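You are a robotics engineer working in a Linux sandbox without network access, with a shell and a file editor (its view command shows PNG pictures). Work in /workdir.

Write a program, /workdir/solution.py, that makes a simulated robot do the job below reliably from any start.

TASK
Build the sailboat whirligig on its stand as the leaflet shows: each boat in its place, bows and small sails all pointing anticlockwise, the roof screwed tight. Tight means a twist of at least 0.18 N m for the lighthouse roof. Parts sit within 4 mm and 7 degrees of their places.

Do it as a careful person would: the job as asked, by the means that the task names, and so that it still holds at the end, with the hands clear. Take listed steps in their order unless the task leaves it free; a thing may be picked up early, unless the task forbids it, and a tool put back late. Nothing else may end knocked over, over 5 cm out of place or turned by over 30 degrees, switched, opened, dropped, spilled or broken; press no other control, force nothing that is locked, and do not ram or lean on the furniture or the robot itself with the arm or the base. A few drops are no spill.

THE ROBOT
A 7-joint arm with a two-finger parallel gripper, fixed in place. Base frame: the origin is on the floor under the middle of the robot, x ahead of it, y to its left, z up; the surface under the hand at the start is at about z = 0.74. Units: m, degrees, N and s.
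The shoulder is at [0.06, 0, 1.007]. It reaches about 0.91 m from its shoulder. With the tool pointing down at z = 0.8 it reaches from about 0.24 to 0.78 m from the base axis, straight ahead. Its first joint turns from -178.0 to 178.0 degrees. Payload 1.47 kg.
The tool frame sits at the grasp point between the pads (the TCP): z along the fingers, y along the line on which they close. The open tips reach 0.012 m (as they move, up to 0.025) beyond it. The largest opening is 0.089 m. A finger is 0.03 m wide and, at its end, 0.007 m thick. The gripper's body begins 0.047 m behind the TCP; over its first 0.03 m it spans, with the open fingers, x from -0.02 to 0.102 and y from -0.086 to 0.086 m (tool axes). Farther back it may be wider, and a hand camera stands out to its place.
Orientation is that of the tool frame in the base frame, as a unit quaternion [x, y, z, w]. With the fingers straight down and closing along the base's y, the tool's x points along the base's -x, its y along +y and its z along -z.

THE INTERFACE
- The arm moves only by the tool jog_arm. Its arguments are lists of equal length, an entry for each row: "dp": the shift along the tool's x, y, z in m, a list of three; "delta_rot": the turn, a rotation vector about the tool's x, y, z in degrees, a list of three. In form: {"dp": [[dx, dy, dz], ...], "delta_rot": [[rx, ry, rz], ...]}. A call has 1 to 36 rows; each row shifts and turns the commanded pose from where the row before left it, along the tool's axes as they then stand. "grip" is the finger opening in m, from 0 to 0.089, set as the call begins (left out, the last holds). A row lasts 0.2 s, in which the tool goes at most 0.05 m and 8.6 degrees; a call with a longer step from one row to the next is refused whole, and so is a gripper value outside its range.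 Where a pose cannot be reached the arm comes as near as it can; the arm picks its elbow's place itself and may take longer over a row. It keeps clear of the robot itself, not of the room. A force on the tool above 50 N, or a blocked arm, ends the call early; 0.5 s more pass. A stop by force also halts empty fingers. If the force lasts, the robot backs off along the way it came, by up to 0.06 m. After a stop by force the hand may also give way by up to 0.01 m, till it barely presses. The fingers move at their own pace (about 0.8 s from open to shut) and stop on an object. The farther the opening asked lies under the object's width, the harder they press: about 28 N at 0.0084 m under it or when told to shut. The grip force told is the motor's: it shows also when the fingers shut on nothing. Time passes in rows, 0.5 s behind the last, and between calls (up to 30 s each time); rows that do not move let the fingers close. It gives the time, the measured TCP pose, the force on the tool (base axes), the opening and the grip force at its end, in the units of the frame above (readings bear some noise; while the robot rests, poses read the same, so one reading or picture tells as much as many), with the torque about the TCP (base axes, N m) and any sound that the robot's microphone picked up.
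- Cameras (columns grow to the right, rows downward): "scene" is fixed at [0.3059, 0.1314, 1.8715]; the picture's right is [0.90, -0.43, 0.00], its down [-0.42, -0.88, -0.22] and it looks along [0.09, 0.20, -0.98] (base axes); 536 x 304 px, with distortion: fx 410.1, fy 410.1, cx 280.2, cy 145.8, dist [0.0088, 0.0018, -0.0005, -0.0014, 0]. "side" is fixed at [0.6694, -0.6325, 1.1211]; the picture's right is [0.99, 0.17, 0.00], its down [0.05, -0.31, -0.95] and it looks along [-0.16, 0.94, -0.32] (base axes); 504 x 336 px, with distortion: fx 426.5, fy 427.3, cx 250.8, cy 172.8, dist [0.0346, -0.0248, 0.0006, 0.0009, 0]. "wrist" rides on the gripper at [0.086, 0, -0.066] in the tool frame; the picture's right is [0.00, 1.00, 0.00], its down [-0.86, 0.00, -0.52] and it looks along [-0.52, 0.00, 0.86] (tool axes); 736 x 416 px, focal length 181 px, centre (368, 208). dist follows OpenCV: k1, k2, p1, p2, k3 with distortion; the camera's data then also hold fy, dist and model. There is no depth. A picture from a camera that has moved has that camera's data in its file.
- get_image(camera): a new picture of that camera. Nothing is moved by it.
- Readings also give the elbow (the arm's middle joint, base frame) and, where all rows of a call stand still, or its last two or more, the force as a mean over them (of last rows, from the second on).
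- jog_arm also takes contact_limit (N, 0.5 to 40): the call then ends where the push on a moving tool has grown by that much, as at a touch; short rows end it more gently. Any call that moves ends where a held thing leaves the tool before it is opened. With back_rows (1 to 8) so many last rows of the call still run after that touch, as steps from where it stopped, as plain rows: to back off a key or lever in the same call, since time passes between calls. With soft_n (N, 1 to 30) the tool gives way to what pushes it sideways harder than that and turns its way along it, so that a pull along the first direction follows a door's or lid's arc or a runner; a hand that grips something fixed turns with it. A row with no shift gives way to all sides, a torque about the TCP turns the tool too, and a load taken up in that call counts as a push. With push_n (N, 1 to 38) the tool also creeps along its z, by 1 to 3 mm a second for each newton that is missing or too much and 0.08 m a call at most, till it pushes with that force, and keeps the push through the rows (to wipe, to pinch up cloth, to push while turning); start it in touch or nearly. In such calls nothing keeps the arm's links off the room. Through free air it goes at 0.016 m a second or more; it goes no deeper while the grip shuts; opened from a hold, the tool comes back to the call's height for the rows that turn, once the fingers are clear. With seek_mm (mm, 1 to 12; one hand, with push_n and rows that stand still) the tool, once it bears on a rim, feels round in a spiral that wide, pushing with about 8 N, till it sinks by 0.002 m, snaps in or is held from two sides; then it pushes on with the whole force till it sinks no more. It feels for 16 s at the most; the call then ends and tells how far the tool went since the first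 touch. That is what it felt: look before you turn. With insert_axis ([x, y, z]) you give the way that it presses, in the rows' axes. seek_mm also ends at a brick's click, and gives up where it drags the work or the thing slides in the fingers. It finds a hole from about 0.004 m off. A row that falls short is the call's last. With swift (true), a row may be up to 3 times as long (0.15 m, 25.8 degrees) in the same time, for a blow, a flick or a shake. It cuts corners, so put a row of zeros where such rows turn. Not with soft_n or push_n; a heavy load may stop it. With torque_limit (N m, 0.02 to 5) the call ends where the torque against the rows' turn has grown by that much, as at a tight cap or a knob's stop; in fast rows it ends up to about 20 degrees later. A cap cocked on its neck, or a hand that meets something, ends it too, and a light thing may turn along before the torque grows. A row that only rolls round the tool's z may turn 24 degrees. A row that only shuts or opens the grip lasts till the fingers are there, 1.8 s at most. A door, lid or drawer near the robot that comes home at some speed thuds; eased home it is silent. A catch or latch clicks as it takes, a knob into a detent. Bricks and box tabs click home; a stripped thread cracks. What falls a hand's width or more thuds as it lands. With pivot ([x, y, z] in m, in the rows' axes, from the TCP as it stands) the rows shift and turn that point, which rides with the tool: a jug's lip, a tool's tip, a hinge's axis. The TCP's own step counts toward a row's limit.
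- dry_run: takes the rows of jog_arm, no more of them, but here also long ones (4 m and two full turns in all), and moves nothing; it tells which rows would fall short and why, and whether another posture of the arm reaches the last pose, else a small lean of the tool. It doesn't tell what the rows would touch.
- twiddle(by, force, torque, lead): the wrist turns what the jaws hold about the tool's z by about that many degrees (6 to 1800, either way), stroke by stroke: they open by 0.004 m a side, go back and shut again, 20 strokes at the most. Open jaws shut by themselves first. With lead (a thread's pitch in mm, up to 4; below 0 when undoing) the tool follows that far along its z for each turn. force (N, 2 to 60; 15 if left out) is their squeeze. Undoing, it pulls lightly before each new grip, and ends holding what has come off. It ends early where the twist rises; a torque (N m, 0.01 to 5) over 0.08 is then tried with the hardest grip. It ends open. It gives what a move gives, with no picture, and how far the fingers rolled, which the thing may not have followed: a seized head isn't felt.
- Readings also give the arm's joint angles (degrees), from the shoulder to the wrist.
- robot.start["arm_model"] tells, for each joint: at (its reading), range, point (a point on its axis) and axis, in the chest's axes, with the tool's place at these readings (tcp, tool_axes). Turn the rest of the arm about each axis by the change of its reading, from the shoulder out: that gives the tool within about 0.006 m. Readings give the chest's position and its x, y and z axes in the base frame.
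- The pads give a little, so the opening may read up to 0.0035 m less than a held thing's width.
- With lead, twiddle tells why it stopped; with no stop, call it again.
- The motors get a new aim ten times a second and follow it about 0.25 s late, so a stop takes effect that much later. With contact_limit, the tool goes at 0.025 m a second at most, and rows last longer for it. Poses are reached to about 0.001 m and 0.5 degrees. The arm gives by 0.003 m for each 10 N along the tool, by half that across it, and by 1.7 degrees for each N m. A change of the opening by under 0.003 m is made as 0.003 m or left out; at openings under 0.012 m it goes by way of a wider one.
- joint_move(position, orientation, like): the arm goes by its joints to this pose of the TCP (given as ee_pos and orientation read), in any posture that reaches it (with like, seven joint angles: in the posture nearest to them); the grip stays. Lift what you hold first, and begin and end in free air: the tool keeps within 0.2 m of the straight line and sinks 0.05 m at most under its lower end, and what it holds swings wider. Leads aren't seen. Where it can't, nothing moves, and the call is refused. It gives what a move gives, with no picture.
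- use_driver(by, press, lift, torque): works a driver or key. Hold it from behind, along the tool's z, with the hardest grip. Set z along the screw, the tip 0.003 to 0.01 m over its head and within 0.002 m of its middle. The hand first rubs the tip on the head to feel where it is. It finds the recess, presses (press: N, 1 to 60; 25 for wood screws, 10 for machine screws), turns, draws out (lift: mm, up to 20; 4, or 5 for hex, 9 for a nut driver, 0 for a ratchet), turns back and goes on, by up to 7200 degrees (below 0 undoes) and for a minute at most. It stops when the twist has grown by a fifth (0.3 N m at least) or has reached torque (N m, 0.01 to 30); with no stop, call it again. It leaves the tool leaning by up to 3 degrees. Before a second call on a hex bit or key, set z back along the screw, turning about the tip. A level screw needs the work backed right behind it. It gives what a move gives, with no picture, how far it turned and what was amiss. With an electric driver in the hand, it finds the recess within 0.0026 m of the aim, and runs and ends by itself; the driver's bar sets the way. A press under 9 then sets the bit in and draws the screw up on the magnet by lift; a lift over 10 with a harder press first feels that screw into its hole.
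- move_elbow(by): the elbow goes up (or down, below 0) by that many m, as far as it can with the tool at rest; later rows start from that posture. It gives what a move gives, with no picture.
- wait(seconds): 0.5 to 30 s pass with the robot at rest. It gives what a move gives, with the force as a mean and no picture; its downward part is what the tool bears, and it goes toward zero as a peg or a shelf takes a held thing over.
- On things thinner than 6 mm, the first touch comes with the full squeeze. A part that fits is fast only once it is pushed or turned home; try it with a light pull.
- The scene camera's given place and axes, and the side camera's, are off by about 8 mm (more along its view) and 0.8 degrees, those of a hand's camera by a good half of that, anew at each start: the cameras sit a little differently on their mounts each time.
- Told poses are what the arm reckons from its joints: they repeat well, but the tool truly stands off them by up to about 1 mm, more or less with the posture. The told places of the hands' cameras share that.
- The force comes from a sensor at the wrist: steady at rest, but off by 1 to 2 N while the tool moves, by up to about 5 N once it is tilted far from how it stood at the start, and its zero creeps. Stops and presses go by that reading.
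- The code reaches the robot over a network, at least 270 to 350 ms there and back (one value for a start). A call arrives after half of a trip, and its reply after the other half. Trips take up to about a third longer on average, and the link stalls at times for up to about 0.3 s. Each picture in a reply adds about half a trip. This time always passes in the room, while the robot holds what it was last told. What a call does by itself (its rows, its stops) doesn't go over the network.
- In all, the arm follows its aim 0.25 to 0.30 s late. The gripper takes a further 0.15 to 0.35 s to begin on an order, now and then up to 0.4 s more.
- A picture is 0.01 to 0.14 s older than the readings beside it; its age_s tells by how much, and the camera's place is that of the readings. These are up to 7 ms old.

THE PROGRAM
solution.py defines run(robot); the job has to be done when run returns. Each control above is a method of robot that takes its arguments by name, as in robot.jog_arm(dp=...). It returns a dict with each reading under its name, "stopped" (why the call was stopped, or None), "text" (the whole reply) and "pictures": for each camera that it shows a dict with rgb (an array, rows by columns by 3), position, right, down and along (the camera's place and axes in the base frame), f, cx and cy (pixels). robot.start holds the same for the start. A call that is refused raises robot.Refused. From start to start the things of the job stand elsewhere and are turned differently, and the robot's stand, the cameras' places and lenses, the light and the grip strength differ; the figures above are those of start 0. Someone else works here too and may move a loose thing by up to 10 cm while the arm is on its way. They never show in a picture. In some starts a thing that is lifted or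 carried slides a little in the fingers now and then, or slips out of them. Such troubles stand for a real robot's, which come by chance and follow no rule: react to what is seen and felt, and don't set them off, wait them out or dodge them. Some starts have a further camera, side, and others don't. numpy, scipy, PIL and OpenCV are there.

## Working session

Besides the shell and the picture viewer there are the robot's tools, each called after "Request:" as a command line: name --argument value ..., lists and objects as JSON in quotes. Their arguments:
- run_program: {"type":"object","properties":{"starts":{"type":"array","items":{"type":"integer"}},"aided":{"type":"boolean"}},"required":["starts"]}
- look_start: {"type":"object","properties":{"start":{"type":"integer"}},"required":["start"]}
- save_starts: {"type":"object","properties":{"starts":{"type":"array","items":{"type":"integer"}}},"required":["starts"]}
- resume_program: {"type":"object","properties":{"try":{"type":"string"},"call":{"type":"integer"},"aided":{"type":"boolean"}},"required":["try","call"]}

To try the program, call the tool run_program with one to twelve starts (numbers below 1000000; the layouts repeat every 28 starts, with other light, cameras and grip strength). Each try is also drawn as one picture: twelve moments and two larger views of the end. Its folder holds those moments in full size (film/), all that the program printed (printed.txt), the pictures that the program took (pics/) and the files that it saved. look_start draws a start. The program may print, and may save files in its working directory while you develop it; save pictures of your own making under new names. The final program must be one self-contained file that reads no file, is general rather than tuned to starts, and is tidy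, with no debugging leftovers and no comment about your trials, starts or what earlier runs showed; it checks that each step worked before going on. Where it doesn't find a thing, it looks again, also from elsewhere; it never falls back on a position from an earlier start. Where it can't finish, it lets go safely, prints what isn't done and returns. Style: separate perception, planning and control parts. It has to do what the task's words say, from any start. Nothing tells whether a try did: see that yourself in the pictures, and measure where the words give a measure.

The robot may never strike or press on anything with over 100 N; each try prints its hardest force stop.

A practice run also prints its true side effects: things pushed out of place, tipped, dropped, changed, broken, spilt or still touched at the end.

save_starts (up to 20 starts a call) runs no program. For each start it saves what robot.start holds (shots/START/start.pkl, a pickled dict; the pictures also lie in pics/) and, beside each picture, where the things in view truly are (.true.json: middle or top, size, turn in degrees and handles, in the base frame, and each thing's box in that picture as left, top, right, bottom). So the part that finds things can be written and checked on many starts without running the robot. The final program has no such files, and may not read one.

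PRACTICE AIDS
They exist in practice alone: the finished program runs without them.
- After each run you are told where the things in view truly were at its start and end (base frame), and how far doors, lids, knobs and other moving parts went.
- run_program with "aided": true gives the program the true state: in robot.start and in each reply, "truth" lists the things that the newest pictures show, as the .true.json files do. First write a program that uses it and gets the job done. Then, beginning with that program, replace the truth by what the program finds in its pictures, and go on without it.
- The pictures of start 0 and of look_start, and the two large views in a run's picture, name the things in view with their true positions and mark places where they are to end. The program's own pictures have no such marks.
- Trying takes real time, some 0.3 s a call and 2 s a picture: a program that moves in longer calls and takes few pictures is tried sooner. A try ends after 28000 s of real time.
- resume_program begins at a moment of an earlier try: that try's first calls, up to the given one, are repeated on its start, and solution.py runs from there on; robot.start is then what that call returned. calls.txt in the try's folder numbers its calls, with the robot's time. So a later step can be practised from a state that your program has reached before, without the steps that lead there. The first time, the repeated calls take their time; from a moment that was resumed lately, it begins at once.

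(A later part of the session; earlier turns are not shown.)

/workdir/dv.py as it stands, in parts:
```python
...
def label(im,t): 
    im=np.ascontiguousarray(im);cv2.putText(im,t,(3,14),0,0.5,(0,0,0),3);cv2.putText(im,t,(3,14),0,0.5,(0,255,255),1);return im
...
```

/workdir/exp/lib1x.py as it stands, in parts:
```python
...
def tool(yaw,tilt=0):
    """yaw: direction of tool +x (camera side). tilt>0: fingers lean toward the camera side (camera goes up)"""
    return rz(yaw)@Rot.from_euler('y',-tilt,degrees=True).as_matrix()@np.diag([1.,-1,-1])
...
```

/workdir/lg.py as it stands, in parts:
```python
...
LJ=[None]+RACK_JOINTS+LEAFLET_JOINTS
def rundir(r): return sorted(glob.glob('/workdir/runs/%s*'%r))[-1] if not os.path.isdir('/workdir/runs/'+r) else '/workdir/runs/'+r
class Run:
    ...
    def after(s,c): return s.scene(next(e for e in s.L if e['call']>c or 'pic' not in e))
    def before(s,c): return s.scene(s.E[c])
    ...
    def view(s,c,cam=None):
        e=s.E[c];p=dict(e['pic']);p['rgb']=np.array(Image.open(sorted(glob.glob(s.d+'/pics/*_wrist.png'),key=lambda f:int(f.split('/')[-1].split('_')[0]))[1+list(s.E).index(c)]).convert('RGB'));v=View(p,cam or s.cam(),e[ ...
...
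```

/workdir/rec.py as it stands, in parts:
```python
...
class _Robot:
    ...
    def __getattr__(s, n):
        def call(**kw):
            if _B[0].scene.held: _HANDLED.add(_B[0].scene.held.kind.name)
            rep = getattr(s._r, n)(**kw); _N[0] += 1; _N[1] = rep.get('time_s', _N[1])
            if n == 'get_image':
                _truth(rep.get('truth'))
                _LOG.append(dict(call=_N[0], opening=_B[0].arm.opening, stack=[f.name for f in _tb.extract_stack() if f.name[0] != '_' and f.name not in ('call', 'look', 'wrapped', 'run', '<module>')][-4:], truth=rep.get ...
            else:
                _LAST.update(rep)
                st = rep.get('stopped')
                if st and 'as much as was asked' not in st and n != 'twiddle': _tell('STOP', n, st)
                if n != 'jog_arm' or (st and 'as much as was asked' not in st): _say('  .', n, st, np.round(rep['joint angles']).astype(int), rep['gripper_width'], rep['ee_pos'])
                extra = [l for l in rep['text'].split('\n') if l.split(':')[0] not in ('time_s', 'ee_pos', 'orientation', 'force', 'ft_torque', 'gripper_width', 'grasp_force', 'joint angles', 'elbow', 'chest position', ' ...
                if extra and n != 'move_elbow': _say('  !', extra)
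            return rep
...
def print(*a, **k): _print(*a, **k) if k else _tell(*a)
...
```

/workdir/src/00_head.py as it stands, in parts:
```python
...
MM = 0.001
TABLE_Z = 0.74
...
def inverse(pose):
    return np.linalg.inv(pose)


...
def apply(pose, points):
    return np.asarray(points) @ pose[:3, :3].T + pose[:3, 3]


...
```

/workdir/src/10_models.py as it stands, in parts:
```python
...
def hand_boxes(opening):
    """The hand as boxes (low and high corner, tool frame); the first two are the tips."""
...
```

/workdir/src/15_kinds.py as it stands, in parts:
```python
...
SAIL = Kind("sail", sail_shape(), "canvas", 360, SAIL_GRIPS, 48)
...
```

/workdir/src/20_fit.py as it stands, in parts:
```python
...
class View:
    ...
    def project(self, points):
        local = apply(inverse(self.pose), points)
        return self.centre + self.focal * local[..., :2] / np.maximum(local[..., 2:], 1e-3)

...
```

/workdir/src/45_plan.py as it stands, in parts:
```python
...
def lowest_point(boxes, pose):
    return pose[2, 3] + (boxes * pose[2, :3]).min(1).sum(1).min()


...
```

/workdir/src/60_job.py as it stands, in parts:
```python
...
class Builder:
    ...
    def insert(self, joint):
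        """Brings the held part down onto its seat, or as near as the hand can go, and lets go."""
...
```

```bash
cd /workdir && export OMP_NUM_THREADS=1 OPENBLAS_NUM_THREADS=1; sed -i "s/'stops so far'))/'stops so far', 'hardest press'))/" rec.py; cat mont.py | head -20; cat > /tmp/t5.py <<'E'
import sys;sys.path.insert(0,'/workdir')
from lg import *
ims=[]
for r,c in (('024_start16',894),('024_start27',1040),('024_start27',1094)):
    R=Run(r);cs=list(R.E);i=cs.index(c)
    for cc in (cs[i-1],c):
        v=R.view(cc);S=R.after(cs[i-1]) if cc!=c else R.before(c);b=min((b for b in S.bodies if b.kind is SAIL),key=lambda b:np.linalg.norm(b.middle-v.tool[:3,3]))
        p=v.project(apply(v.tool,(0,0,0.02))).astype(int);im=np.ascontiguousarray(v.rgb[max(p[1]-70,0):p[1]+50,p[0]-80:p[0]+80,::-1]);ims.append(label(cv2.resize(im,None,fx=3,fy=3,interpolation=cv2.INTER_CUBIC),'%s %d'%(r,cc)))
        print(r,cc,'lowest tip',round((lowest_point(hand_boxes(R.E[cc]['opening'])[:2],v.tool)-TABLE_Z)/MM,1),'open',R.E[cc]['opening'],'tcp in sail',(apply(inverse(b.pose),v.tool[:3,3])/MM).round(1),[(t['centre'],t['yaw'],t['tilt']) for t in R.E[cc]['truth'] if 'sail' in t['name'] and np.linalg.norm(t['centre']-b.middle)<0.03])
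cv2.imwrite('v/a.png',np.vstack([np.hstack(ims[0::2]),np.hstack(ims[1::2])]))
E
python3 /tmp/t5.py | cut -c1-200
```

```text
import pickle,numpy as np,cv2,sys
def mont(ims,n):
    h=max(i.shape[0] for i in ims); w=max(i.shape[1] for i in ims)
    rows=(len(ims)+n-1)//n
    M=np.zeros((rows*h,n*w,3),np.uint8)
    for k,i in enumerate(ims):
        M[k//n*h:k//n*h+i.shape[0],k%n*w:k%n*w+i.shape[1]]=i
    return M
if __name__=='__main__':
    for c in ['scene','side','wrist']:
        for a in range(0,36,12):
            ims=[]
            for k in range(a,a+12):
                s=pickle.load(open('shots/%d/start.pkl'%k,'rb'))
                if c not in s['pictures']: continue
                im=s['pictures'][c]['rgb'][:,:,::-1].copy()
                cv2.putText(im,str(k),(5,20),0,0.7,(0,255,255),2)
                ims.append(im)
            cv2.imwrite('v/m_%s_%d.png'%(c,a),mont(ims,3))
024_start16 892 lowest tip 1.7 open 0.0436 tcp in sail [-10.3 -27.4 128.5] [([0.533, 0.104, 0.742], -113.0, 90)]
024_start16 894 lowest tip 1.1 open 0.0137 tcp in sail [-10.4 -27.6 128.6] [([0.528, 0.104, 0.742], -105.0, 90)]
024_start27 1038 lowest tip 1.0 open 0.0356 tcp in sail [ -9.7  25.3 121.2] [([0.01, 0.704, 0.743], -132.0, 90)]
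024_start27 1040 lowest tip 1.4 open 0.0135 tcp in sail [ -9.9  26.2 121.2] [([0.014, 0.71, 0.742], -132.0, 90)]
024_start27 1092 lowest tip 1.7 open 0.0439 tcp in sail [ -9.3  23.8 121.6] [([-0.011, 0.669, 0.746], -129.0, 91)]
024_start27 1094 lowest tip 1.8 open 0.0139 tcp in sail [ -9.4  23.9 121.5] [([-0.008, 0.674, 0.747], -130.0, 94)]
```

View /workdir/v/a.png

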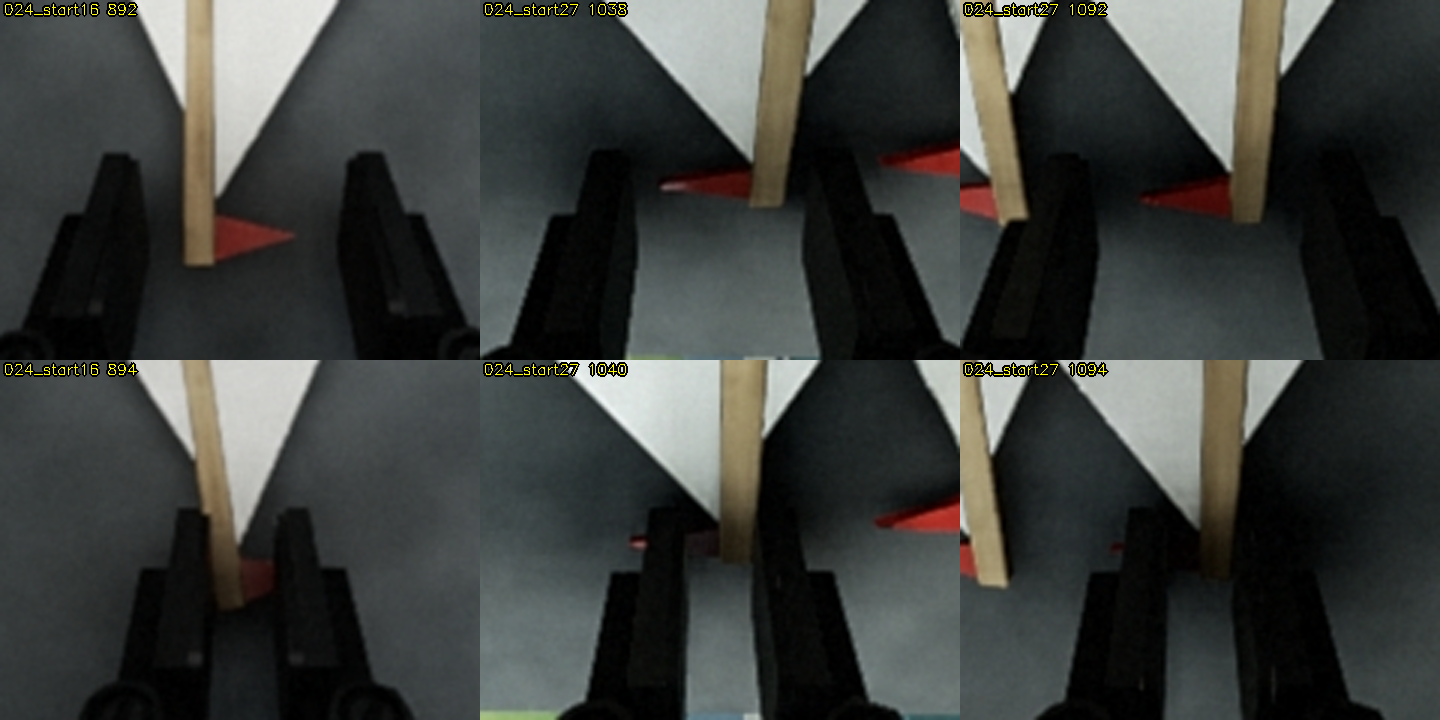

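```bash
cd /workdir && wc -l src/*.py && cat src/00_head.py src/10_models.py src/15_kinds.py
```

```text
  119 src/00_head.py
  251 src/10_models.py
   96 src/15_kinds.py
  229 src/20_fit.py
  487 src/30_find.py
   61 src/40_kin.py
  323 src/45_plan.py
  129 src/50_arm.py
  386 src/60_job.py
 2081 total
"""Builds the sailboat whirligig.

The file has five parts: geometry, models of the kit and of the hand, perception,
planning, control, and at the end the job itself. Lengths are in metres, angles in
degrees, and poses are 4 x 4 matrices in the robot's base frame unless noted.
"""
from collections import Counter
from contextlib import suppress
from dataclasses import dataclass
from functools import cached_property, lru_cache
from itertools import islice, product
from operator import itemgetter

import cv2
import numpy as np
from scipy.optimize import linear_sum_assignment
from scipy.spatial import ConvexHull
from scipy.spatial.distance import cdist
from scipy.spatial.transform import Rotation

MM = 0.001
TABLE_Z = 0.74
SHOULDER = np.array([0.06, 0.0, 1.007])
UP = np.array([0.0, 0.0, 1.0])


class Trouble(Exception):
    """A step did not work; the message says what was seen or felt."""


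# ======================================================================================
# Geometry
# ======================================================================================

def make_pose(rotation, position):
    pose = np.eye(4)
    pose[:3, :3], pose[:3, 3] = rotation, position
    return pose


def shift(x=0.0, y=0.0, z=0.0):
    return make_pose(np.eye(3), (x, y, z))


def turn(axis, degrees):
    i, j = {"x": (1, 2), "y": (2, 0), "z": (0, 1)}[axis]
    cos, sin = np.cos(np.radians(degrees)), np.sin(np.radians(degrees))
    pose = np.eye(4)
    pose[i, i], pose[i, j], pose[j, i], pose[j, j] = cos, -sin, sin, cos
    return pose


def twist(vector):
    """The pose for a rotation vector (radians) followed by a shift."""
    return make_pose(Rotation.from_rotvec(vector[:3]).as_matrix(), vector[3:])


def inverse(pose):
    return np.linalg.inv(pose)


def about(point, motion):
    """A motion carried out about a point instead of the origin."""
    return shift(*point) @ motion @ shift(*-np.asarray(point))


def apply(pose, points):
    return np.asarray(points) @ pose[:3, :3].T + pose[:3, 3]


def unit(vectors):
    return vectors / np.maximum(np.linalg.norm(vectors, axis=-1, keepdims=True), 1e-12)


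def wrap(degrees):
    return (degrees + 180.0) % 360.0 - 180.0


def heading(pose):
    return np.degrees(np.arctan2(pose[1, 0], pose[0, 0]))


def tilt_of(pose):
    return np.degrees(np.arccos(np.clip(pose[2, 2], -1.0, 1.0)))


def rotation_between(first, second):
    """The rotation vector (degrees, axes of first) that leads from first to second."""
    return Rotation.from_matrix(first[:3, :3].T @ second[:3, :3]).as_rotvec(degrees=True)


def has_moved(before, after, distance=6 * MM, angle=5):
    return (np.linalg.norm(before[:3, 3] - after[:3, 3]) > distance
            or np.linalg.norm(rotation_between(before, after)) > angle)


def gap(first, second):
    """Distance between the origins of two poses, seen from above."""
    return np.linalg.norm(first[:2, 3] - second[:2, 3])


def bearing(point):
    return np.degrees(np.arctan2(point[1] - SHOULDER[1], point[0] - SHOULDER[0]))


def radius(point):
    return np.hypot(point[0] - SHOULDER[0], point[1] - SHOULDER[1])


def polar(direction, distance, z):
    """A pose at a bearing and distance from the shoulder, its x axis pointing outward."""
    return shift(*SHOULDER[:2], z) @ turn("z", direction) @ shift(distance)


def upright(x, y, z, yaw=0.0):
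    return shift(x, y, z) @ turn("z", yaw)


FINGERS_DOWN = turn("x", 180)


# ======================================================================================
# Models of the kit and of the hand (dimensions in millimetres)
# ======================================================================================

class Shape:
    """A rigid thing: the edges a camera sees, convex solids, and points on its surface.

    underside is a shape with further edges, which count only for a camera that isn't well above.
    """

    def __init__(self, underside=None):
        self.underside = underside
        self.points = np.zeros((0, 3))
        self.tangents = np.zeros((0, 3))
        self.weights = np.zeros(0)
        self.cones = []
        self.solids = []
        self.corners = []

    def _add(self, points, tangents, weight):
        self.points = np.vstack([self.points, points * MM])
        self.tangents = np.vstack([self.tangents, tangents])
        self.weights = np.append(self.weights, np.full(len(points), weight))

    def line(self, corners, weight=1.0, spacing=3.0):
        corners = np.array(corners, float)
        for start, end in zip(corners, corners[1:]):
            count = max(1, round(np.linalg.norm(end - start) / spacing))
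            along = (np.arange(count)[:, None] + 1.0) / (count + 1)
            self._add(start + along * (end - start), np.tile(unit(end - start), (count, 1)), weight)
        return self

    def loop(self, outline, z, weight=1.0, spacing=3.0):
        return self.line([(x, y, z) for x, y in outline + outline[:1]], weight, spacing)

    def ring(self, r, z, x=0.0, weight=1.0):
        angle = np.linspace(0, 2 * np.pi, int(np.clip(2 * r, 16, 80)), endpoint=False)
        cos, sin, zero = np.cos(angle), np.sin(angle), 0 * angle
        self._add(np.c_[x + r * cos, r * sin, z + zero], np.c_[-sin, cos, zero], weight)
        return self

    def solid(self, corners):
        corners = np.array(corners, float) * MM
        planes = np.unique(ConvexHull(corners).equations.round(7), axis=0)
        self.solids.append(planes)
        self.corners.append(corners)
        return self

    def prism(self, outline, bottom, top):
        return self.solid([(x, y, z) for x, y in outline for z in (bottom, top)])

    def cone(self, r0, z0, r1, z1, x=0.0, weight=1.0):
        """A truncated cone; its outline in a picture depends on where the camera is."""
        self.cones.append((np.array([x, 0, z0]) * MM, np.array([r0, r1, z1 - z0]) * MM, weight))
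        angle = np.linspace(0, 2 * np.pi, 24 if r0 > 6 else 8, endpoint=False)
        return self.solid([(x + r * np.cos(a), r * np.sin(a), z)
                           for r, z in ((r0, z0), (r1, z1)) for a in angle])

    def join(self, other, pose):
        """Adds another shape, which stands upright at a pose."""
        self._add(apply(pose, other.points) / MM, other.tangents @ pose[:3, :3].T, other.weights)
        self.cones += [(apply(pose, foot), sizes, weight) for foot, sizes, weight in other.cones]
        self.solids += [planes @ inverse(pose) for planes in other.solids]
        self.corners += [apply(pose, corners) for corners in other.corners]

    @cached_property
    def boxes(self):
        """The low and the high corner of a box round each solid."""
        return np.array([(corners.min(0), corners.max(0)) for corners in self.corners])

    @cached_property
    def middle(self):
        return (self.boxes[:, 0].min(0) + self.boxes[:, 1].max(0)) / 2

    @cached_property
    def extent(self):
        return np.linalg.norm(np.vstack(self.corners) - self.middle, axis=1).max()

    @cached_property
    def skin(self):
        """Points on the surface, some millimetres apart."""
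        points, spacing = list(self.corners), max(5 * MM, self.extent / 20)
        for planes, (low, high) in zip(self.solids, self.boxes):
            counts = np.ceil((high - low) / spacing).astype(int) + 1
            grid = np.stack(np.meshgrid(*map(np.linspace, low, high, counts)), -1).reshape(-1, 3)
            depth = (grid @ planes[:, :3].T + planes[:, 3]).max(1)
            points.append(grid[(depth < 0.3 * MM) & (depth > -0.8 * spacing)])
        return np.vstack(points)

    def bottom(self, pose):
        """The height of the shape's lowest point at a pose."""
        return apply(pose, np.vstack(self.corners))[:, 2].min()

    def distance(self, pose, points, far=0.04):
        """About how far the nearest of the points lies from the shape at a pose; far at most."""
        local = apply(inverse(pose), points)
        local = local[np.linalg.norm(local - self.middle, axis=1) < self.extent + far]
        return min((local @ planes[:, :3].T + planes[:, 3]).max(1).min(initial=far) for planes in self.solids)

    def edges_from(self, eye):
        """Edge points, their directions and weights, for a camera at eye (own frame)."""
        found = [(self.points, self.tangents, self.weights)]
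        if self.underside and eye[2] < 0.04:
            found.append(self.underside.edges_from(eye))
        for foot, (r0, r1, height), weight in self.cones:
            x, y, z = eye - foot
            cosine = (r0 + (r1 - r0) * z / height) / max(np.hypot(x, y), 1e-6)
            if abs(cosine) > 0.97:
                continue
            count = int(np.clip(height / (3 * MM), 2, 24))
            along = (np.arange(count)[:, None] + 0.5) / count
            for side in (-1, 1):
                angle = np.arctan2(y, x) + side * np.arccos(cosine)
                out = np.array([np.cos(angle), np.sin(angle), 0.0])
                low, high = foot + r0 * out, foot + r1 * out + height * UP
                found.append((low + along * (high - low), np.tile(unit(high - low), (count, 1)),
                              np.full(count, weight)))
        return [np.concatenate(column) for column in zip(*found)]

    def hides(self, points, eye, margin):
        """Which points (own frame) lie behind this shape, grown by margin, seen from eye."""
        hidden = np.zeros(len(points), bool)
        if np.all(np.linalg.norm(np.cross(unit(points - eye), self.middle - eye), axis=1)
                  > self.extent + margin):
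            return hidden
        for planes in self.solids:
            outside = points @ planes[:, :3].T + planes[:, 3] - margin
            rate = (eye - points) @ planes[:, :3].T
            crossing = -outside / np.where(np.abs(rate) < 1e-12, 1e-12, rate)
            enter = np.where(rate < 0, crossing, 0.0).max(1)
            leave = np.where(rate >= 0, crossing, 1.0).min(1)
            hidden |= np.maximum(enter, 0.0) < np.minimum(leave, 1.0)
        return hidden


def rectangle(x0, x1, half_width):
    return [(x0, -half_width), (x1, -half_width), (x1, half_width), (x0, half_width)]


def circle(r):
    return [(r * np.cos(a), r * np.sin(a)) for a in np.linspace(0, 2 * np.pi, 32, endpoint=False)]


HULL_OUTLINE = [(-45, -12.5), (-21, -18), (15, -18), (44, -12), (67.5, 0),
                (44, 12), (15, 18), (-21, 18), (-45, 12.5)]
SAIL_PANELS = [([(-11.7, 0), (11.7, 0), (11.7, 14), (-11.7, 14)], 2.5),    # tab
               ([(-16, 14), (16, 14), (16, 22), (-16, 22)], 2.5),          # shoulder
               ([(-3.5, 22), (3.5, 22), (3.5, 128), (-3.5, 128)], 2.5),    # mast
               ([(-60, 24), (-3.5, 22), (-3.5, 114.5)], 2.0),              # mainsail
               ([(3.5, 22), (36, 24), (3.5, 92.5)], 2.0),                  # small sail
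               ([(-3.5, 116), (-3.5, 127), (-22.5, 121.5)], 1.5)]          # flag
SLOT_PLACES = (-105, -35, 35, 105)


def drilled_cone(foot, top, height):
    shape = Shape(Shape().ring(foot, 0, weight=0.7).ring(4.5, 0, weight=2)).cone(foot, 0, top, height)
    return shape.ring(top, height).ring(4.5, height, weight=2).ring(foot, 0, weight=0.3)


def roof_shape():
    shape = Shape(Shape().ring(20, 0, weight=0.7)).cone(20, 0, 20, 10).cone(20, 10, 3, 28).cone(5, 32, 2.5, 39)
    return shape.ring(20, 10).ring(20, 0, weight=0.3).ring(2.5, 39).ring(5, 32, weight=0.5)


def stand_shape():
    shape = Shape().cone(65, 0, 65, 12, weight=0.3).cone(20, 12, 20, 40, weight=0.3)
    shape.cone(4, 40, 4, 186).ring(3, 188, weight=2)
    return shape.ring(65, 12, weight=0.5).ring(20, 40)


def arm_shape(notch_on_top):
    shape = Shape(Shape())
    bottom, top = (0, 9) if notch_on_top else (9, 18)
    for end in (-1, 1):
        shape.prism(rectangle(14.5 * end, 140 * end, 14), 0, 18)
        shape.underside.line([(14.5 * end, -14, 0), (140 * end, -14, 0), (140 * end, 14, 0),
                              (14.5 * end, 14, 0)], spacing=4)
        shape.underside.line([(-14.5, 14 * end, bottom), (14.5, 14 * end, bottom)])
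        shape.line([(14.5 * end, -14, 18), (140 * end, -14, 18), (140 * end, 14, 18),
                    (14.5 * end, 14, 18)], spacing=4)
        shape.cone(4, 18, 4, 33, x=122 * end).ring(4, 33, x=122 * end)
        if notch_on_top:
            shape.line([(14.5 * end, -14, 18), (14.5 * end, 14, 18)], weight=0.5)
        shape.line([(-14.5, 14 * end, top), (14.5, 14 * end, top)])
    return shape.prism(rectangle(-14.5, 14.5, 14), bottom, top).ring(4.5, top, weight=2)


def hull_shape():
    underside = Shape().loop(rectangle(-14.5, 14.5, 18), 0)     # the groove, the keel line and the white stripe
    for z in (0, 5, 10):
        underside.loop(HULL_OUTLINE, z, weight=0.6)
    shape = Shape(underside).prism(HULL_OUTLINE, 0, 24).loop(HULL_OUTLINE, 24, weight=0.6)
    return shape.ring(5, 24, weight=2).loop(rectangle(13.8, 38.2, 3.2), 24, weight=2, spacing=2)


def sail_shape():
    shape = Shape()
    for outline, half_thickness in SAIL_PANELS:
        shape.solid([(x, y, z) for x, z in outline for y in (-half_thickness, half_thickness)])
        for y in (-half_thickness, half_thickness):
            shape.line([(x, y, z) for x, z in outline + outline[:1]], spacing=4)
        for x, z in outline:
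            shape.line([(x, -half_thickness, z), (x, half_thickness, z)], spacing=1.2)
    return shape


def rack_shape():
    shape = Shape().prism(rectangle(-130, 130, 30), 0, 20).loop(rectangle(-130, 130, 30), 20, spacing=5)
    for x in SLOT_PLACES:
        shape.loop(rectangle(x - 3.1, x + 3.1, 12.2), 20, weight=0.5)
    return shape


def leaflet_shape():
    face = [(0, -210, 2), (0, 210, 2), (150, 210, 265), (150, -210, 265)]
    shape = Shape().solid(face + [(x, y, 0) for x in (0, 190) for y in (-210, 210)])
    return shape.line(face + face[:1], spacing=10)


def fingertip(opening):
    """How far the tips reach beyond the TCP: the fingers ride on a linkage."""
    return -0.0299 + np.sqrt(0.055 ** 2 - (opening / 2 - 0.009) ** 2)


def hand_boxes(opening):
    """The hand as boxes (low and high corner, tool frame); the first two are the tips."""
    half, tip = opening / 2 / MM, fingertip(opening) / MM
    boxes = []
    for x, thick, z0, z1 in ((15, 7, tip - 17, tip), (16, 11, tip - 38, tip - 17),
                             (16, 19, tip - 52, tip - 38), (16, 36, tip - 70, tip - 52)):
        boxes += [((-x, half, z0), (x, half + thick, z1)), ((-x, -half - thick, z0), (x, -half, z1))]
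    knuckle = min(half + 56, 87)
    boxes += [((-12, -knuckle, -100), (12, knuckle, tip - 62)),
              ((-28, -54, -75), (28, 54, -47)),
              ((-39, -54, -175), (39, 54, -75)),
              ((-63, -22, -120), (-30, 22, -78)),
              ((70, -18, -100), (108, 18, -58)),
              ((30, -8, -130), (80, 8, -85)),
              ((-50, -50, -290), (50, 50, -175))]
    return np.array(boxes) * MM


@lru_cache(maxsize=None)
def hand_shape(opening_mm):
    """The fingers and the palm, which hide things from the hand camera."""
    shape = Shape()
    for low, high in hand_boxes(opening_mm * MM)[:10]:
        shape.solid(list(product(*zip(low / MM, high / MM))))
    return shape


@dataclass(frozen=True, eq=False)
class Grip:
    """A way to pinch a part: the jaws close along axis onto point, and their tips reach depth past it.

    A makeshift grip leaves the part's pose in the hand in doubt, and serves only to shift it.
    """
    point: np.ndarray
    axis: np.ndarray
    width: float
    depth: float
    cost: float
    makeshift: bool


@dataclass(frozen=True, eq=False)
class Kind:
    """A sort of thing.

    symmetry is the turn about its z axis that leaves it alike (0: any turn), and slant is
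    how far the hand may lean when it fits the part.
    """
    name: str
    shape: Shape
    colour: str
    symmetry: int = 360
    grips: tuple = ()
    slant: float = 0.0


@dataclass(frozen=True, eq=False)
class Joint:
    """Where a part sits on the thing that bears it, and how far it slides down to get there."""
    kind: Kind
    base: Kind
    offset: np.ndarray
    depth: float


def pinch(x, z, width, depth, axis=(0, 1, 0), cost=0.0, makeshift=False):
    return Grip(np.array([x, 0, z]) * MM, np.array(axis), width * MM, depth * MM, cost, makeshift)


def askew(z, width, depth):
    """Grips with the hand leaning sideways, for a part that lies crosswise at the end of the reach."""
    return [pinch(0, z, width, depth, turn("x", roll)[:3, 1], abs(roll) / 3, True) for roll in (10, -10, 18, -18)]


def by_the_faces(x, height):
    """The grip on top and underside, for a part that lies on its side."""
    return pinch(x, height / 2, height, 6, UP, makeshift=True)


def round_part(name, shape, colour, *grips, slant=10):
    return Kind(name, shape, colour, 0, grips, slant)


def on_rod(kind, height, yaw=0):
    return Joint(kind, STAND, upright(0, 0, height * MM, yaw), (188 - height) * MM)


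def on_peg(kind, arm, end):
    return Joint(kind, arm, turn("z", end) @ shift(122 * MM, 0, 13 * MM) @ turn("z", 90), 15 * MM)


ARM_GRIPS = (pinch(0, 9, 28, 7), *askew(9, 28, 7), by_the_faces(25, 18),
             pinch(35, 9, 28, 7, cost=3, makeshift=True), pinch(80, 9, 28, 7, cost=9, makeshift=True))
HULL_GRIPS = (pinch(0, 14, 36, 6), *askew(14, 36, 6), by_the_faces(0, 24))
SAIL_GRIPS = (pinch(0, 82, 5, 6), pinch(0, 94, 5, 6, cost=1), pinch(-9.5, 121.5, 26, 8.5, (1, 0, 0), cost=6),
              pinch(0, -3, 23.4, 6, (1, 0, 0), cost=8, makeshift=True))

STAND = Kind("stand", stand_shape(), "black", 0)
RACK = Kind("rack", rack_shape(), "wood", 180)
LEAFLET = Kind("leaflet", leaflet_shape(), "print")
BRASS_DISC = round_part("brass disc", drilled_cone(28, 28, 8), "brass", pinch(0, 5, 56, 2))
TEAL_ARM = Kind("teal arm", arm_shape(True), "teal", 180, ARM_GRIPS, 10)
WHITE_ARM = Kind("white arm", arm_shape(False), "white", 180, ARM_GRIPS, 10)
WHITE_TOWER = round_part("white tower piece", drilled_cone(26, 22, 45), "white",
                         pinch(0, 34, 46.5, 6), by_the_faces(0, 45))
BLACK_TOWER = round_part("black tower piece", drilled_cone(22, 17, 35), "black",
                         pinch(0, 24, 39, 6), by_the_faces(0, 35))
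GALLERY = round_part("gallery disc", drilled_cone(27, 27, 9), "sea green", pinch(0, 5, 54, 3))
LANTERN = round_part("lantern bead", drilled_cone(15, 15, 22), "yellow", pinch(0, 11, 30, 6), by_the_faces(0, 22))
ROOF = round_part("roof", roof_shape(), "red", pinch(0, 5, 40, 3), slant=0)
HULLS = [Kind(colour + " hull", hull_shape(), colour, 360, HULL_GRIPS, 35)
         for colour in ("red", "blue", "orange", "green")]
SAIL = Kind("sail", sail_shape(), "canvas", 360, SAIL_GRIPS, 48)

RACK_JOINTS = [Joint(SAIL, RACK, shift(x * MM, 0, 6 * MM) @ turn("z", 90), 14 * MM) for x in SLOT_PLACES]
ROD_JOINTS = [on_rod(BRASS_DISC, 40), on_rod(TEAL_ARM, 48), on_rod(WHITE_ARM, 48, 90), on_rod(WHITE_TOWER, 66),
              on_rod(BLACK_TOWER, 111), on_rod(GALLERY, 146), on_rod(LANTERN, 155), on_rod(ROOF, 182)]
HULL_JOINTS = [on_peg(HULLS[0], TEAL_ARM, 0), on_peg(HULLS[1], WHITE_ARM, 0),
               on_peg(HULLS[2], TEAL_ARM, 180), on_peg(HULLS[3], WHITE_ARM, 180)]
SAIL_JOINTS = [Joint(SAIL, hull, shift(26 * MM, 0, 10 * MM), 14 * MM) for hull in HULLS]
LEAFLET_JOINTS = ROD_JOINTS + HULL_JOINTS + SAIL_JOINTS
```

```bash
cd /workdir && cat src/60_job.py
```

```text
# ======================================================================================
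# The job
# ======================================================================================

def survey_pose(direction, distance, height=1.08, tilt=25):
    return polar(direction, distance, height) @ turn("y", -tilt) @ FINGERS_DOWN


CLEAR_HEIGHT = 1.13
REST_POSES = [survey_pose(direction, 0.42, CLEAR_HEIGHT, 0) for direction in range(-50, 100, 20)]
SURVEY_ROUNDS = [
    [survey_pose(direction, 0.42) for direction in (-50, -15, 20, 55, 90)]
    + [survey_pose(direction, 0.68) for direction in (85, 59, 33, 7, -19, -45)],
    [survey_pose(direction, 0.55, 1.06, 10) for direction in range(-60, 110, 20)]
    + [survey_pose(direction, 0.74, 1.06, 35) for direction in range(98, -70, -26)],
]


class Builder:
    """Carries out the leaflet's steps, and checks each by eye or by feel."""

    TRIES = 4
    TIGHT = 0.3     # N m, with room to spare over what the task asks

    def __init__(self, robot):
        self.arm, self.scene = Arm(robot), Scene()
        self.kinematics = Kinematics(robot.start)
        self.planner = Planner(self.kinematics, self.scene)
        self.width = 0.0
        self.calibrated = self.roof_tight = False

    # ---- Getting about

    def travel(self, goal):
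        """Goes to a pose. Turns that could flip the wrist are made by the joints, high up."""
        leaning = min(tilt_of(self.arm.tool), tilt_of(goal)) < 140
        if self.arm.contorted or (leaning and has_moved(self.arm.tool, goal, 0.2, 20)):
            self.take_up_posture(self.planner.within_reach(shift(z=CLEAR_HEIGHT - goal[2, 3]) @ goal))
        route = self.planner.route(self.arm.tool, goal, self.arm.opening)
        if not route:
            raise Trouble("there is no clear way for the hand")
        self.arm.move(route)
        self.arm.raise_elbow()

    def back_off(self, height):
        self.arm.move(self.planner.climb(self.arm.tool, self.arm.tool[2, 3] + height), step=0.02)

    def take_up_posture(self, *poses):
        """Lifts the hand above everything and goes by the joints to one of the poses, or else to a rest pose."""
        with suppress(Trouble):
            self.back_off(CLEAR_HEIGHT - self.arm.tool[2, 3])
        for pose in [*poses, *sorted(REST_POSES, key=lambda pose: gap(pose, self.arm.tool))]:
            angles = self.kinematics.solve(pose)
            if angles is not None and self.arm.set_posture(pose, angles):
                return

    def retreat(self):
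        """Takes the hand up and away from the work: by a planned way if there is one, else straight up."""
        with suppress(Trouble):
            self.back_off(Planner.HOVER)
            self.travel(min(REST_POSES, key=lambda pose: gap(pose, self.arm.tool)))
        self.take_up_posture()

    # ---- Looking

    def look_from(self, pose):
        self.travel(self.planner.within_reach(pose))
        return self.arm.look()

    def look_round(self, point, height, yaws=(-135, -45, 45, 135)):
        """Views of a point from all sides."""
        above = upright(*point[:2], height, bearing(point))
        poses = [above @ turn("z", yaw) @ FINGERS_DOWN for yaw in yaws]
        return [self.look_from(self.planner.viewpoint(pose, self.arm.opening, 0.0, -0.03)) for pose in poses]

    def survey(self, find_parts):
        """Looks the table over until find_parts has found all that was missing; gives the views."""
        self.arm.set_jaws(Planner.WIDEST)
        views = []
        for poses in SURVEY_ROUNDS:
            views += [self.look_from(pose) for pose in poses]
            self.arm.camera.grey = table_grey(views)
            find_parts(views)
            if not self.scene.missing():
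                break
        return views

    def get_bearings(self):
        """Finds the parts and the table, and how the camera sits from close looks at the stand."""
        self.scene.bodies.clear()
        views = self.survey(self.scene.take_stock)
        stand = self.part(STAND)
        for yaws in ((-135, -45, 45, 135), (150, 60, -30, -120)):
            if self.scene.calibrate(self.look_round(stand.middle, 0.945, yaws), views):
                break
        self.scene.map_table(views)
        self.calibrated = True

    def study(self, kind, point):
        """Looks at a point from all sides for a part of a kind; gives the part as it lies, or None."""
        return self.scene.make_out(kind, point, self.look_round(point, point[2] + 0.11))

    def track_down(self, views):
        """Checks on all that was known, and follows up where missing parts may have got to."""
        self.scene.review(views)
        for kind in self.scene.missing():
            for point in self.scene.leads(kind, views) if kind.grips else ():
                if self.study(kind, point):
                    break

    def part(self, kind):
        if not self.scene.the(kind):
            raise Trouble(f"the {kind.name} is nowhere to be seen")
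        return self.scene.the(kind)

    # ---- Handling a part

    def reach_for(self, body, grasp):
        """Brings the open jaws round a part; tells False, with the hand above, if it has been moved."""
        before, hold = body.pose, inverse(body.pose) @ grasp.tool
        self.arm.set_jaws(grasp.opening)
        if not self.scene.sight(body, [self.look_from(shift(z=Planner.HOVER) @ grasp.tool)]):
            self.scene.forget(body)
            raise Trouble(f"the {body.kind.name} isn't where it was")
        if has_moved(before, body.pose):
            return False
        before = body.pose
        self.arm.move([shift(z=Planner.HOVER) @ before @ hold])
        if self.arm.feel(before @ hold):
            self.scene.forget(body)
            raise Trouble(f"the hand touched something on its way to the {body.kind.name}")
        if self.scene.sight(body, [self.arm.look()]) and not has_moved(before, body.pose, 4 * MM):
            return True
        self.arm.rise(Planner.HOVER)
        return False

    def shut_on(self, grip):
        self.width = grip.width
        self.arm.set_jaws(max(grip.width - 12 * MM, 0.0))

    def take(self, body, choose_grasp):
        """Picks a part up with the grasp that choose_grasp gives; tells False if it gives none."""
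        for _ in range(self.TRIES):
            grasp, before = choose_grasp(), body.pose
            if not grasp:
                return False
            if self.reach_for(body, grasp):
                break
        else:
            self.scene.forget(body)
            raise Trouble(f"the {body.kind.name} is seen at another place each time")
        way_out, in_doubt = self.planner.way_out(body), grasp.grip.makeshift or tilt_of(body.pose) > 20
        self.shut_on(grasp.grip)
        seen = self.scene.seize(body, self.arm.look(), inverse(before) @ grasp.tool)
        if self.arm.jaws_empty or not -4 * MM < self.arm.opening - self.width < 8 * MM or not (seen or in_doubt):
            self.arm.set_jaws(grasp.opening)
            self.scene.forget(body, self.arm.tool)
            raise Trouble(f"the jaws didn't shut well on the {body.kind.name}")
        self.width = max(self.width, self.arm.opening)
        if way_out.any():
            self.arm.rise(5 * MM)
            self.arm.feel(shift(*way_out) @ self.arm.tool)
        self.back_off(Planner.HOVER)
        return True

    def open_jaws(self):
        """Opens the jaws a little and lifts the hand off the part."""
        self.arm.set_jaws(self.width + 10 * MM)
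        self.back_off(self.planner.clear_height(self.arm.tool, self.arm.opening, 0.02))

    def let_go(self, pose, joint=None):
        """Lets the held part come to rest at a pose."""
        body = self.scene.held
        body.pose, body.held, body.joint = pose, False, joint
        self.open_jaws()

    def set_down(self):
        """Puts the held part on the nearest free spot of the table, or else right below the hand."""
        body, spot = self.scene.held, self.planner.free_spot(self.width, self.arm.tool)
        if spot is not None:
            self.travel(shift(z=Planner.HOVER) @ spot)
        bottom = body.shape.bottom(self.arm.tool @ body.pose)
        tips = lowest_point(hand_boxes(self.width + 10 * MM), self.arm.tool)
        down = shift(z=TABLE_Z - bottom) @ self.arm.tool
        self.arm.lower(down[2, 3] + max(bottom - tips, -5 * MM))
        pose = down @ body.pose
        self.let_go(upright(*pose[:2, 3], TABLE_Z, heading(pose)) if tilt_of(pose) < 5 else pose)

    def put_away(self):
        """Puts the held part where it is easy to take up again."""
        slot = self.planner.free_slot(self.width) if self.scene.held.kind is SAIL else None
        if slot:
            self.insert(slot)
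        else:
            self.set_down()

    def relocate(self, body):
        """Moves a part to where it is easy to take up; gives it as it lies then."""
        if not self.take(body, lambda: self.planner.parking(body)):
            self.scene.forget(body)
            raise Trouble(f"the {body.kind.name} can't be taken up where it lies")
        self.put_away()
        if tilt_of(body.pose) > 5:
            self.scene.forget(body)
            if not (found := self.study(body.kind, body.middle)):
                raise Trouble(f"the {body.kind.name} didn't stay where it was put")
            return found
        return body

    def fetch(self, body, joint):
        """Takes a part up so that it can be fitted, by way of a better place if need be."""
        for _ in range(self.TRIES):
            if self.take(body, lambda: self.planner.fitting(body, joint)):
                return
            body = self.relocate(body)
        raise Trouble(f"the {body.kind.name} can't be brought to its place")

    def line_up(self, joint):
        """Looks at the held part and its seat from close by; gives the pose that the part is to take."""
        body = self.scene.held
        for _ in range(self.TRIES):
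            before, held = self.scene.seat(joint), body.pose
            tool = self.planner.placing(self.scene.seats(joint), joint.depth, inverse(held),
                                        self.width, self.planner.obstacles())[1]
            if tool is None:
                raise Trouble(f"the {body.kind.name} can't be fitted the way it is held")
            view = self.look_from(self.planner.viewpoint(shift(z=joint.depth) @ tool, self.arm.opening, 0.035))
            seat = self.scene.sight_seat(joint, [view])
            if seat is None:
                raise Trouble(f"the {joint.base.name} isn't where it was")
            if not self.scene.sight_held(view):
                raise Trouble(f"the {body.kind.name} isn't seen between the fingers")
            if not has_moved(before, self.scene.seat(joint)) and not has_moved(held, body.pose):
                return seat @ inverse(before) @ tool @ held
        raise Trouble(f"the {joint.base.name} is seen at another place each time")

    def insert(self, joint):
        """Brings the held part down onto its seat, or as near as the hand can go, and lets go."""
        body, seat = self.scene.held, self.line_up(joint)
        seated = seat @ inverse(body.pose)
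        mouth = shift(z=joint.depth) @ seated
        self.arm.move([shift(z=0.02) @ mouth, shift(z=0.02) @ mouth, shift(z=6 * MM) @ mouth], step=0.02)
        self.arm.work_down(seated[2, 3] + self.planner.clear_height(seated, self.width + 10 * MM, MM))
        if self.arm.tool[2, 3] > mouth[2, 3] - min(joint.depth / 2, 7 * MM):
            raise Trouble(f"the {body.kind.name} didn't go onto the {joint.base.name}")
        self.let_go(self.scene.seat(joint) if joint.base is STAND else seat, joint)

    def height_on_seat(self, body):
        """Looks at a fitted part, from all sides if need be; gives how far it stands above its seat."""
        def measure(views):
            self.scene.sight(self.scene.foundation(body), views)
            return self.scene.sight_mounted(body, views)

        height = None
        if gap(self.arm.tool, body.pose) < 0.06:
            height = measure([self.look_from(self.planner.viewpoint(self.arm.tool, self.arm.opening, 0.06))])
        if height is None:
            height = measure(self.look_round(body.middle, body.middle[2] + 0.11))
        if height is None:
            self.scene.forget(body)
            raise Trouble(f"the {body.kind.name} isn't seen on its seat")
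        return height

    def square(self, body, height):
        """Shuts the jaws on a part that stands proud of its seat, which squares it, and works it down."""
        seat = body.pose
        body.pose = shift(z=height) @ seat
        grasp = self.planner.squaring(body)
        body.pose = seat
        if grasp:
            self.arm.set_jaws(grasp.opening)
            self.travel(shift(z=Planner.HOVER) @ grasp.tool)
            if not self.arm.feel(grasp.tool):
                self.shut_on(grasp.grip)
                self.arm.work_down(grasp.tool[2, 3] - min(height, 15 * MM))
            self.open_jaws()

    # ---- The steps

    def make_room(self):
        """Settles how the cross is to stand, and moves parts away that it would cover."""
        stand = self.part(STAND)
        stand.pose = upright(*stand.pose[:3, 3], self.planner.cross_heading())
        for body in self.planner.in_the_way():
            self.relocate(body)

    def mount(self, joint, part=None):
        """Fits a part at a joint unless it is there already, and sees that it has gone home."""
        if not self.scene.at(joint):
            self.fetch(part or self.part(joint.kind), joint)
            self.insert(joint)
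        body = self.scene.at(joint)
        for _ in range(self.TRIES):
            height = 0.0 if body.checked else self.height_on_seat(body)
            if height < Scene.HOME:
                body.checked = True
                return
            self.square(body, height)
        raise Trouble(f"the {body.kind.name} hasn't gone all the way down")

    def screw_roof(self):
        roof, grip = self.part(ROOF), ROOF.grips[0]
        above = upright(*roof.pose[:3, 3], bearing(roof.pose[:3, 3]))
        tool = above @ hand_on(grip_frame(grip, above), grip.width, 0)
        self.arm.set_jaws(grip.width + 12 * MM)
        self.travel(shift(z=0.04) @ tool)
        self.arm.feel(tool)
        for _ in range(8):
            tight = self.arm.screw(self.TIGHT)
            self.arm.move([shift(z=max(self.arm.tool[2, 3] - tool[2, 3], -4 * MM)) @ tool])
            if tight:
                break
        self.arm.rise(0.05)
        if not tight or self.height_on_seat(roof) > -2.5 * MM:
            raise Trouble("the roof isn't screwed down")
        roof.pose, self.roof_tight = shift(z=-5 * MM) @ roof.pose, True

    def mount_sails(self):
        for joint in filter(self.scene.at, SAIL_JOINTS):
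            self.mount(joint)
        while joints := [joint for joint in SAIL_JOINTS if not self.scene.at(joint)]:
            if not self.scene.spare_sails():
                raise Trouble("a sail is nowhere to be seen")
            self.mount(*self.planner.next_sail(joints))

    def assemble(self):
        """Carries out all steps that are still open, in the leaflet's order, and looks the result over."""
        for joint in ROD_JOINTS:
            if joint.kind is TEAL_ARM and not self.scene.at(joint):
                self.make_room()
            self.mount(joint)
        if not self.roof_tight:
            self.screw_roof()
        for joint in HULL_JOINTS:
            self.mount(joint)
        self.mount_sails()
        self.scene.review(self.look_round(self.part(STAND).middle, 1.0))
        if self.open_steps():
            raise Trouble("a part is no longer seen in its place")

    def open_steps(self):
        steps = [f"{joint.kind.name} on the {joint.base.name}" for joint in LEAFLET_JOINTS
                 if not (self.scene.at(joint) and self.scene.at(joint).checked)]
        return steps + ["screwing the roof tight"] * (not self.roof_tight)

    def withdraw(self):
        """Puts down whatever the hand holds and takes it up and away from the work."""
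        for put_down in (self.put_away, self.set_down, None):
            self.arm.rest()
            if self.scene.held and self.arm.jaws_empty:
                self.scene.forget(self.scene.held, self.arm.tool)
            self.retreat()
            if not (self.scene.held and put_down):
                return
            with suppress(Trouble):
                put_down()

    def build(self):
        """Builds the whirligig. After trouble it looks the table over anew and goes on from there."""
        failures = Counter()
        while max(failures.values(), default=0) <= self.TRIES:
            try:
                if failures:
                    self.withdraw()
                else:
                    self.take_up_posture()
                if self.calibrated:
                    self.survey(self.track_down)
                else:
                    self.get_bearings()
                self.assemble()
                break
            except Trouble as trouble:
                print(f"Trouble: {trouble}.")
                failures[len(self.open_steps())] += 1
        with suppress(Trouble):
            self.withdraw()


def run(robot):
    builder = Builder(robot)
    builder.build()
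    for step in builder.open_steps():
        print(f"Not done: {step}.")
```

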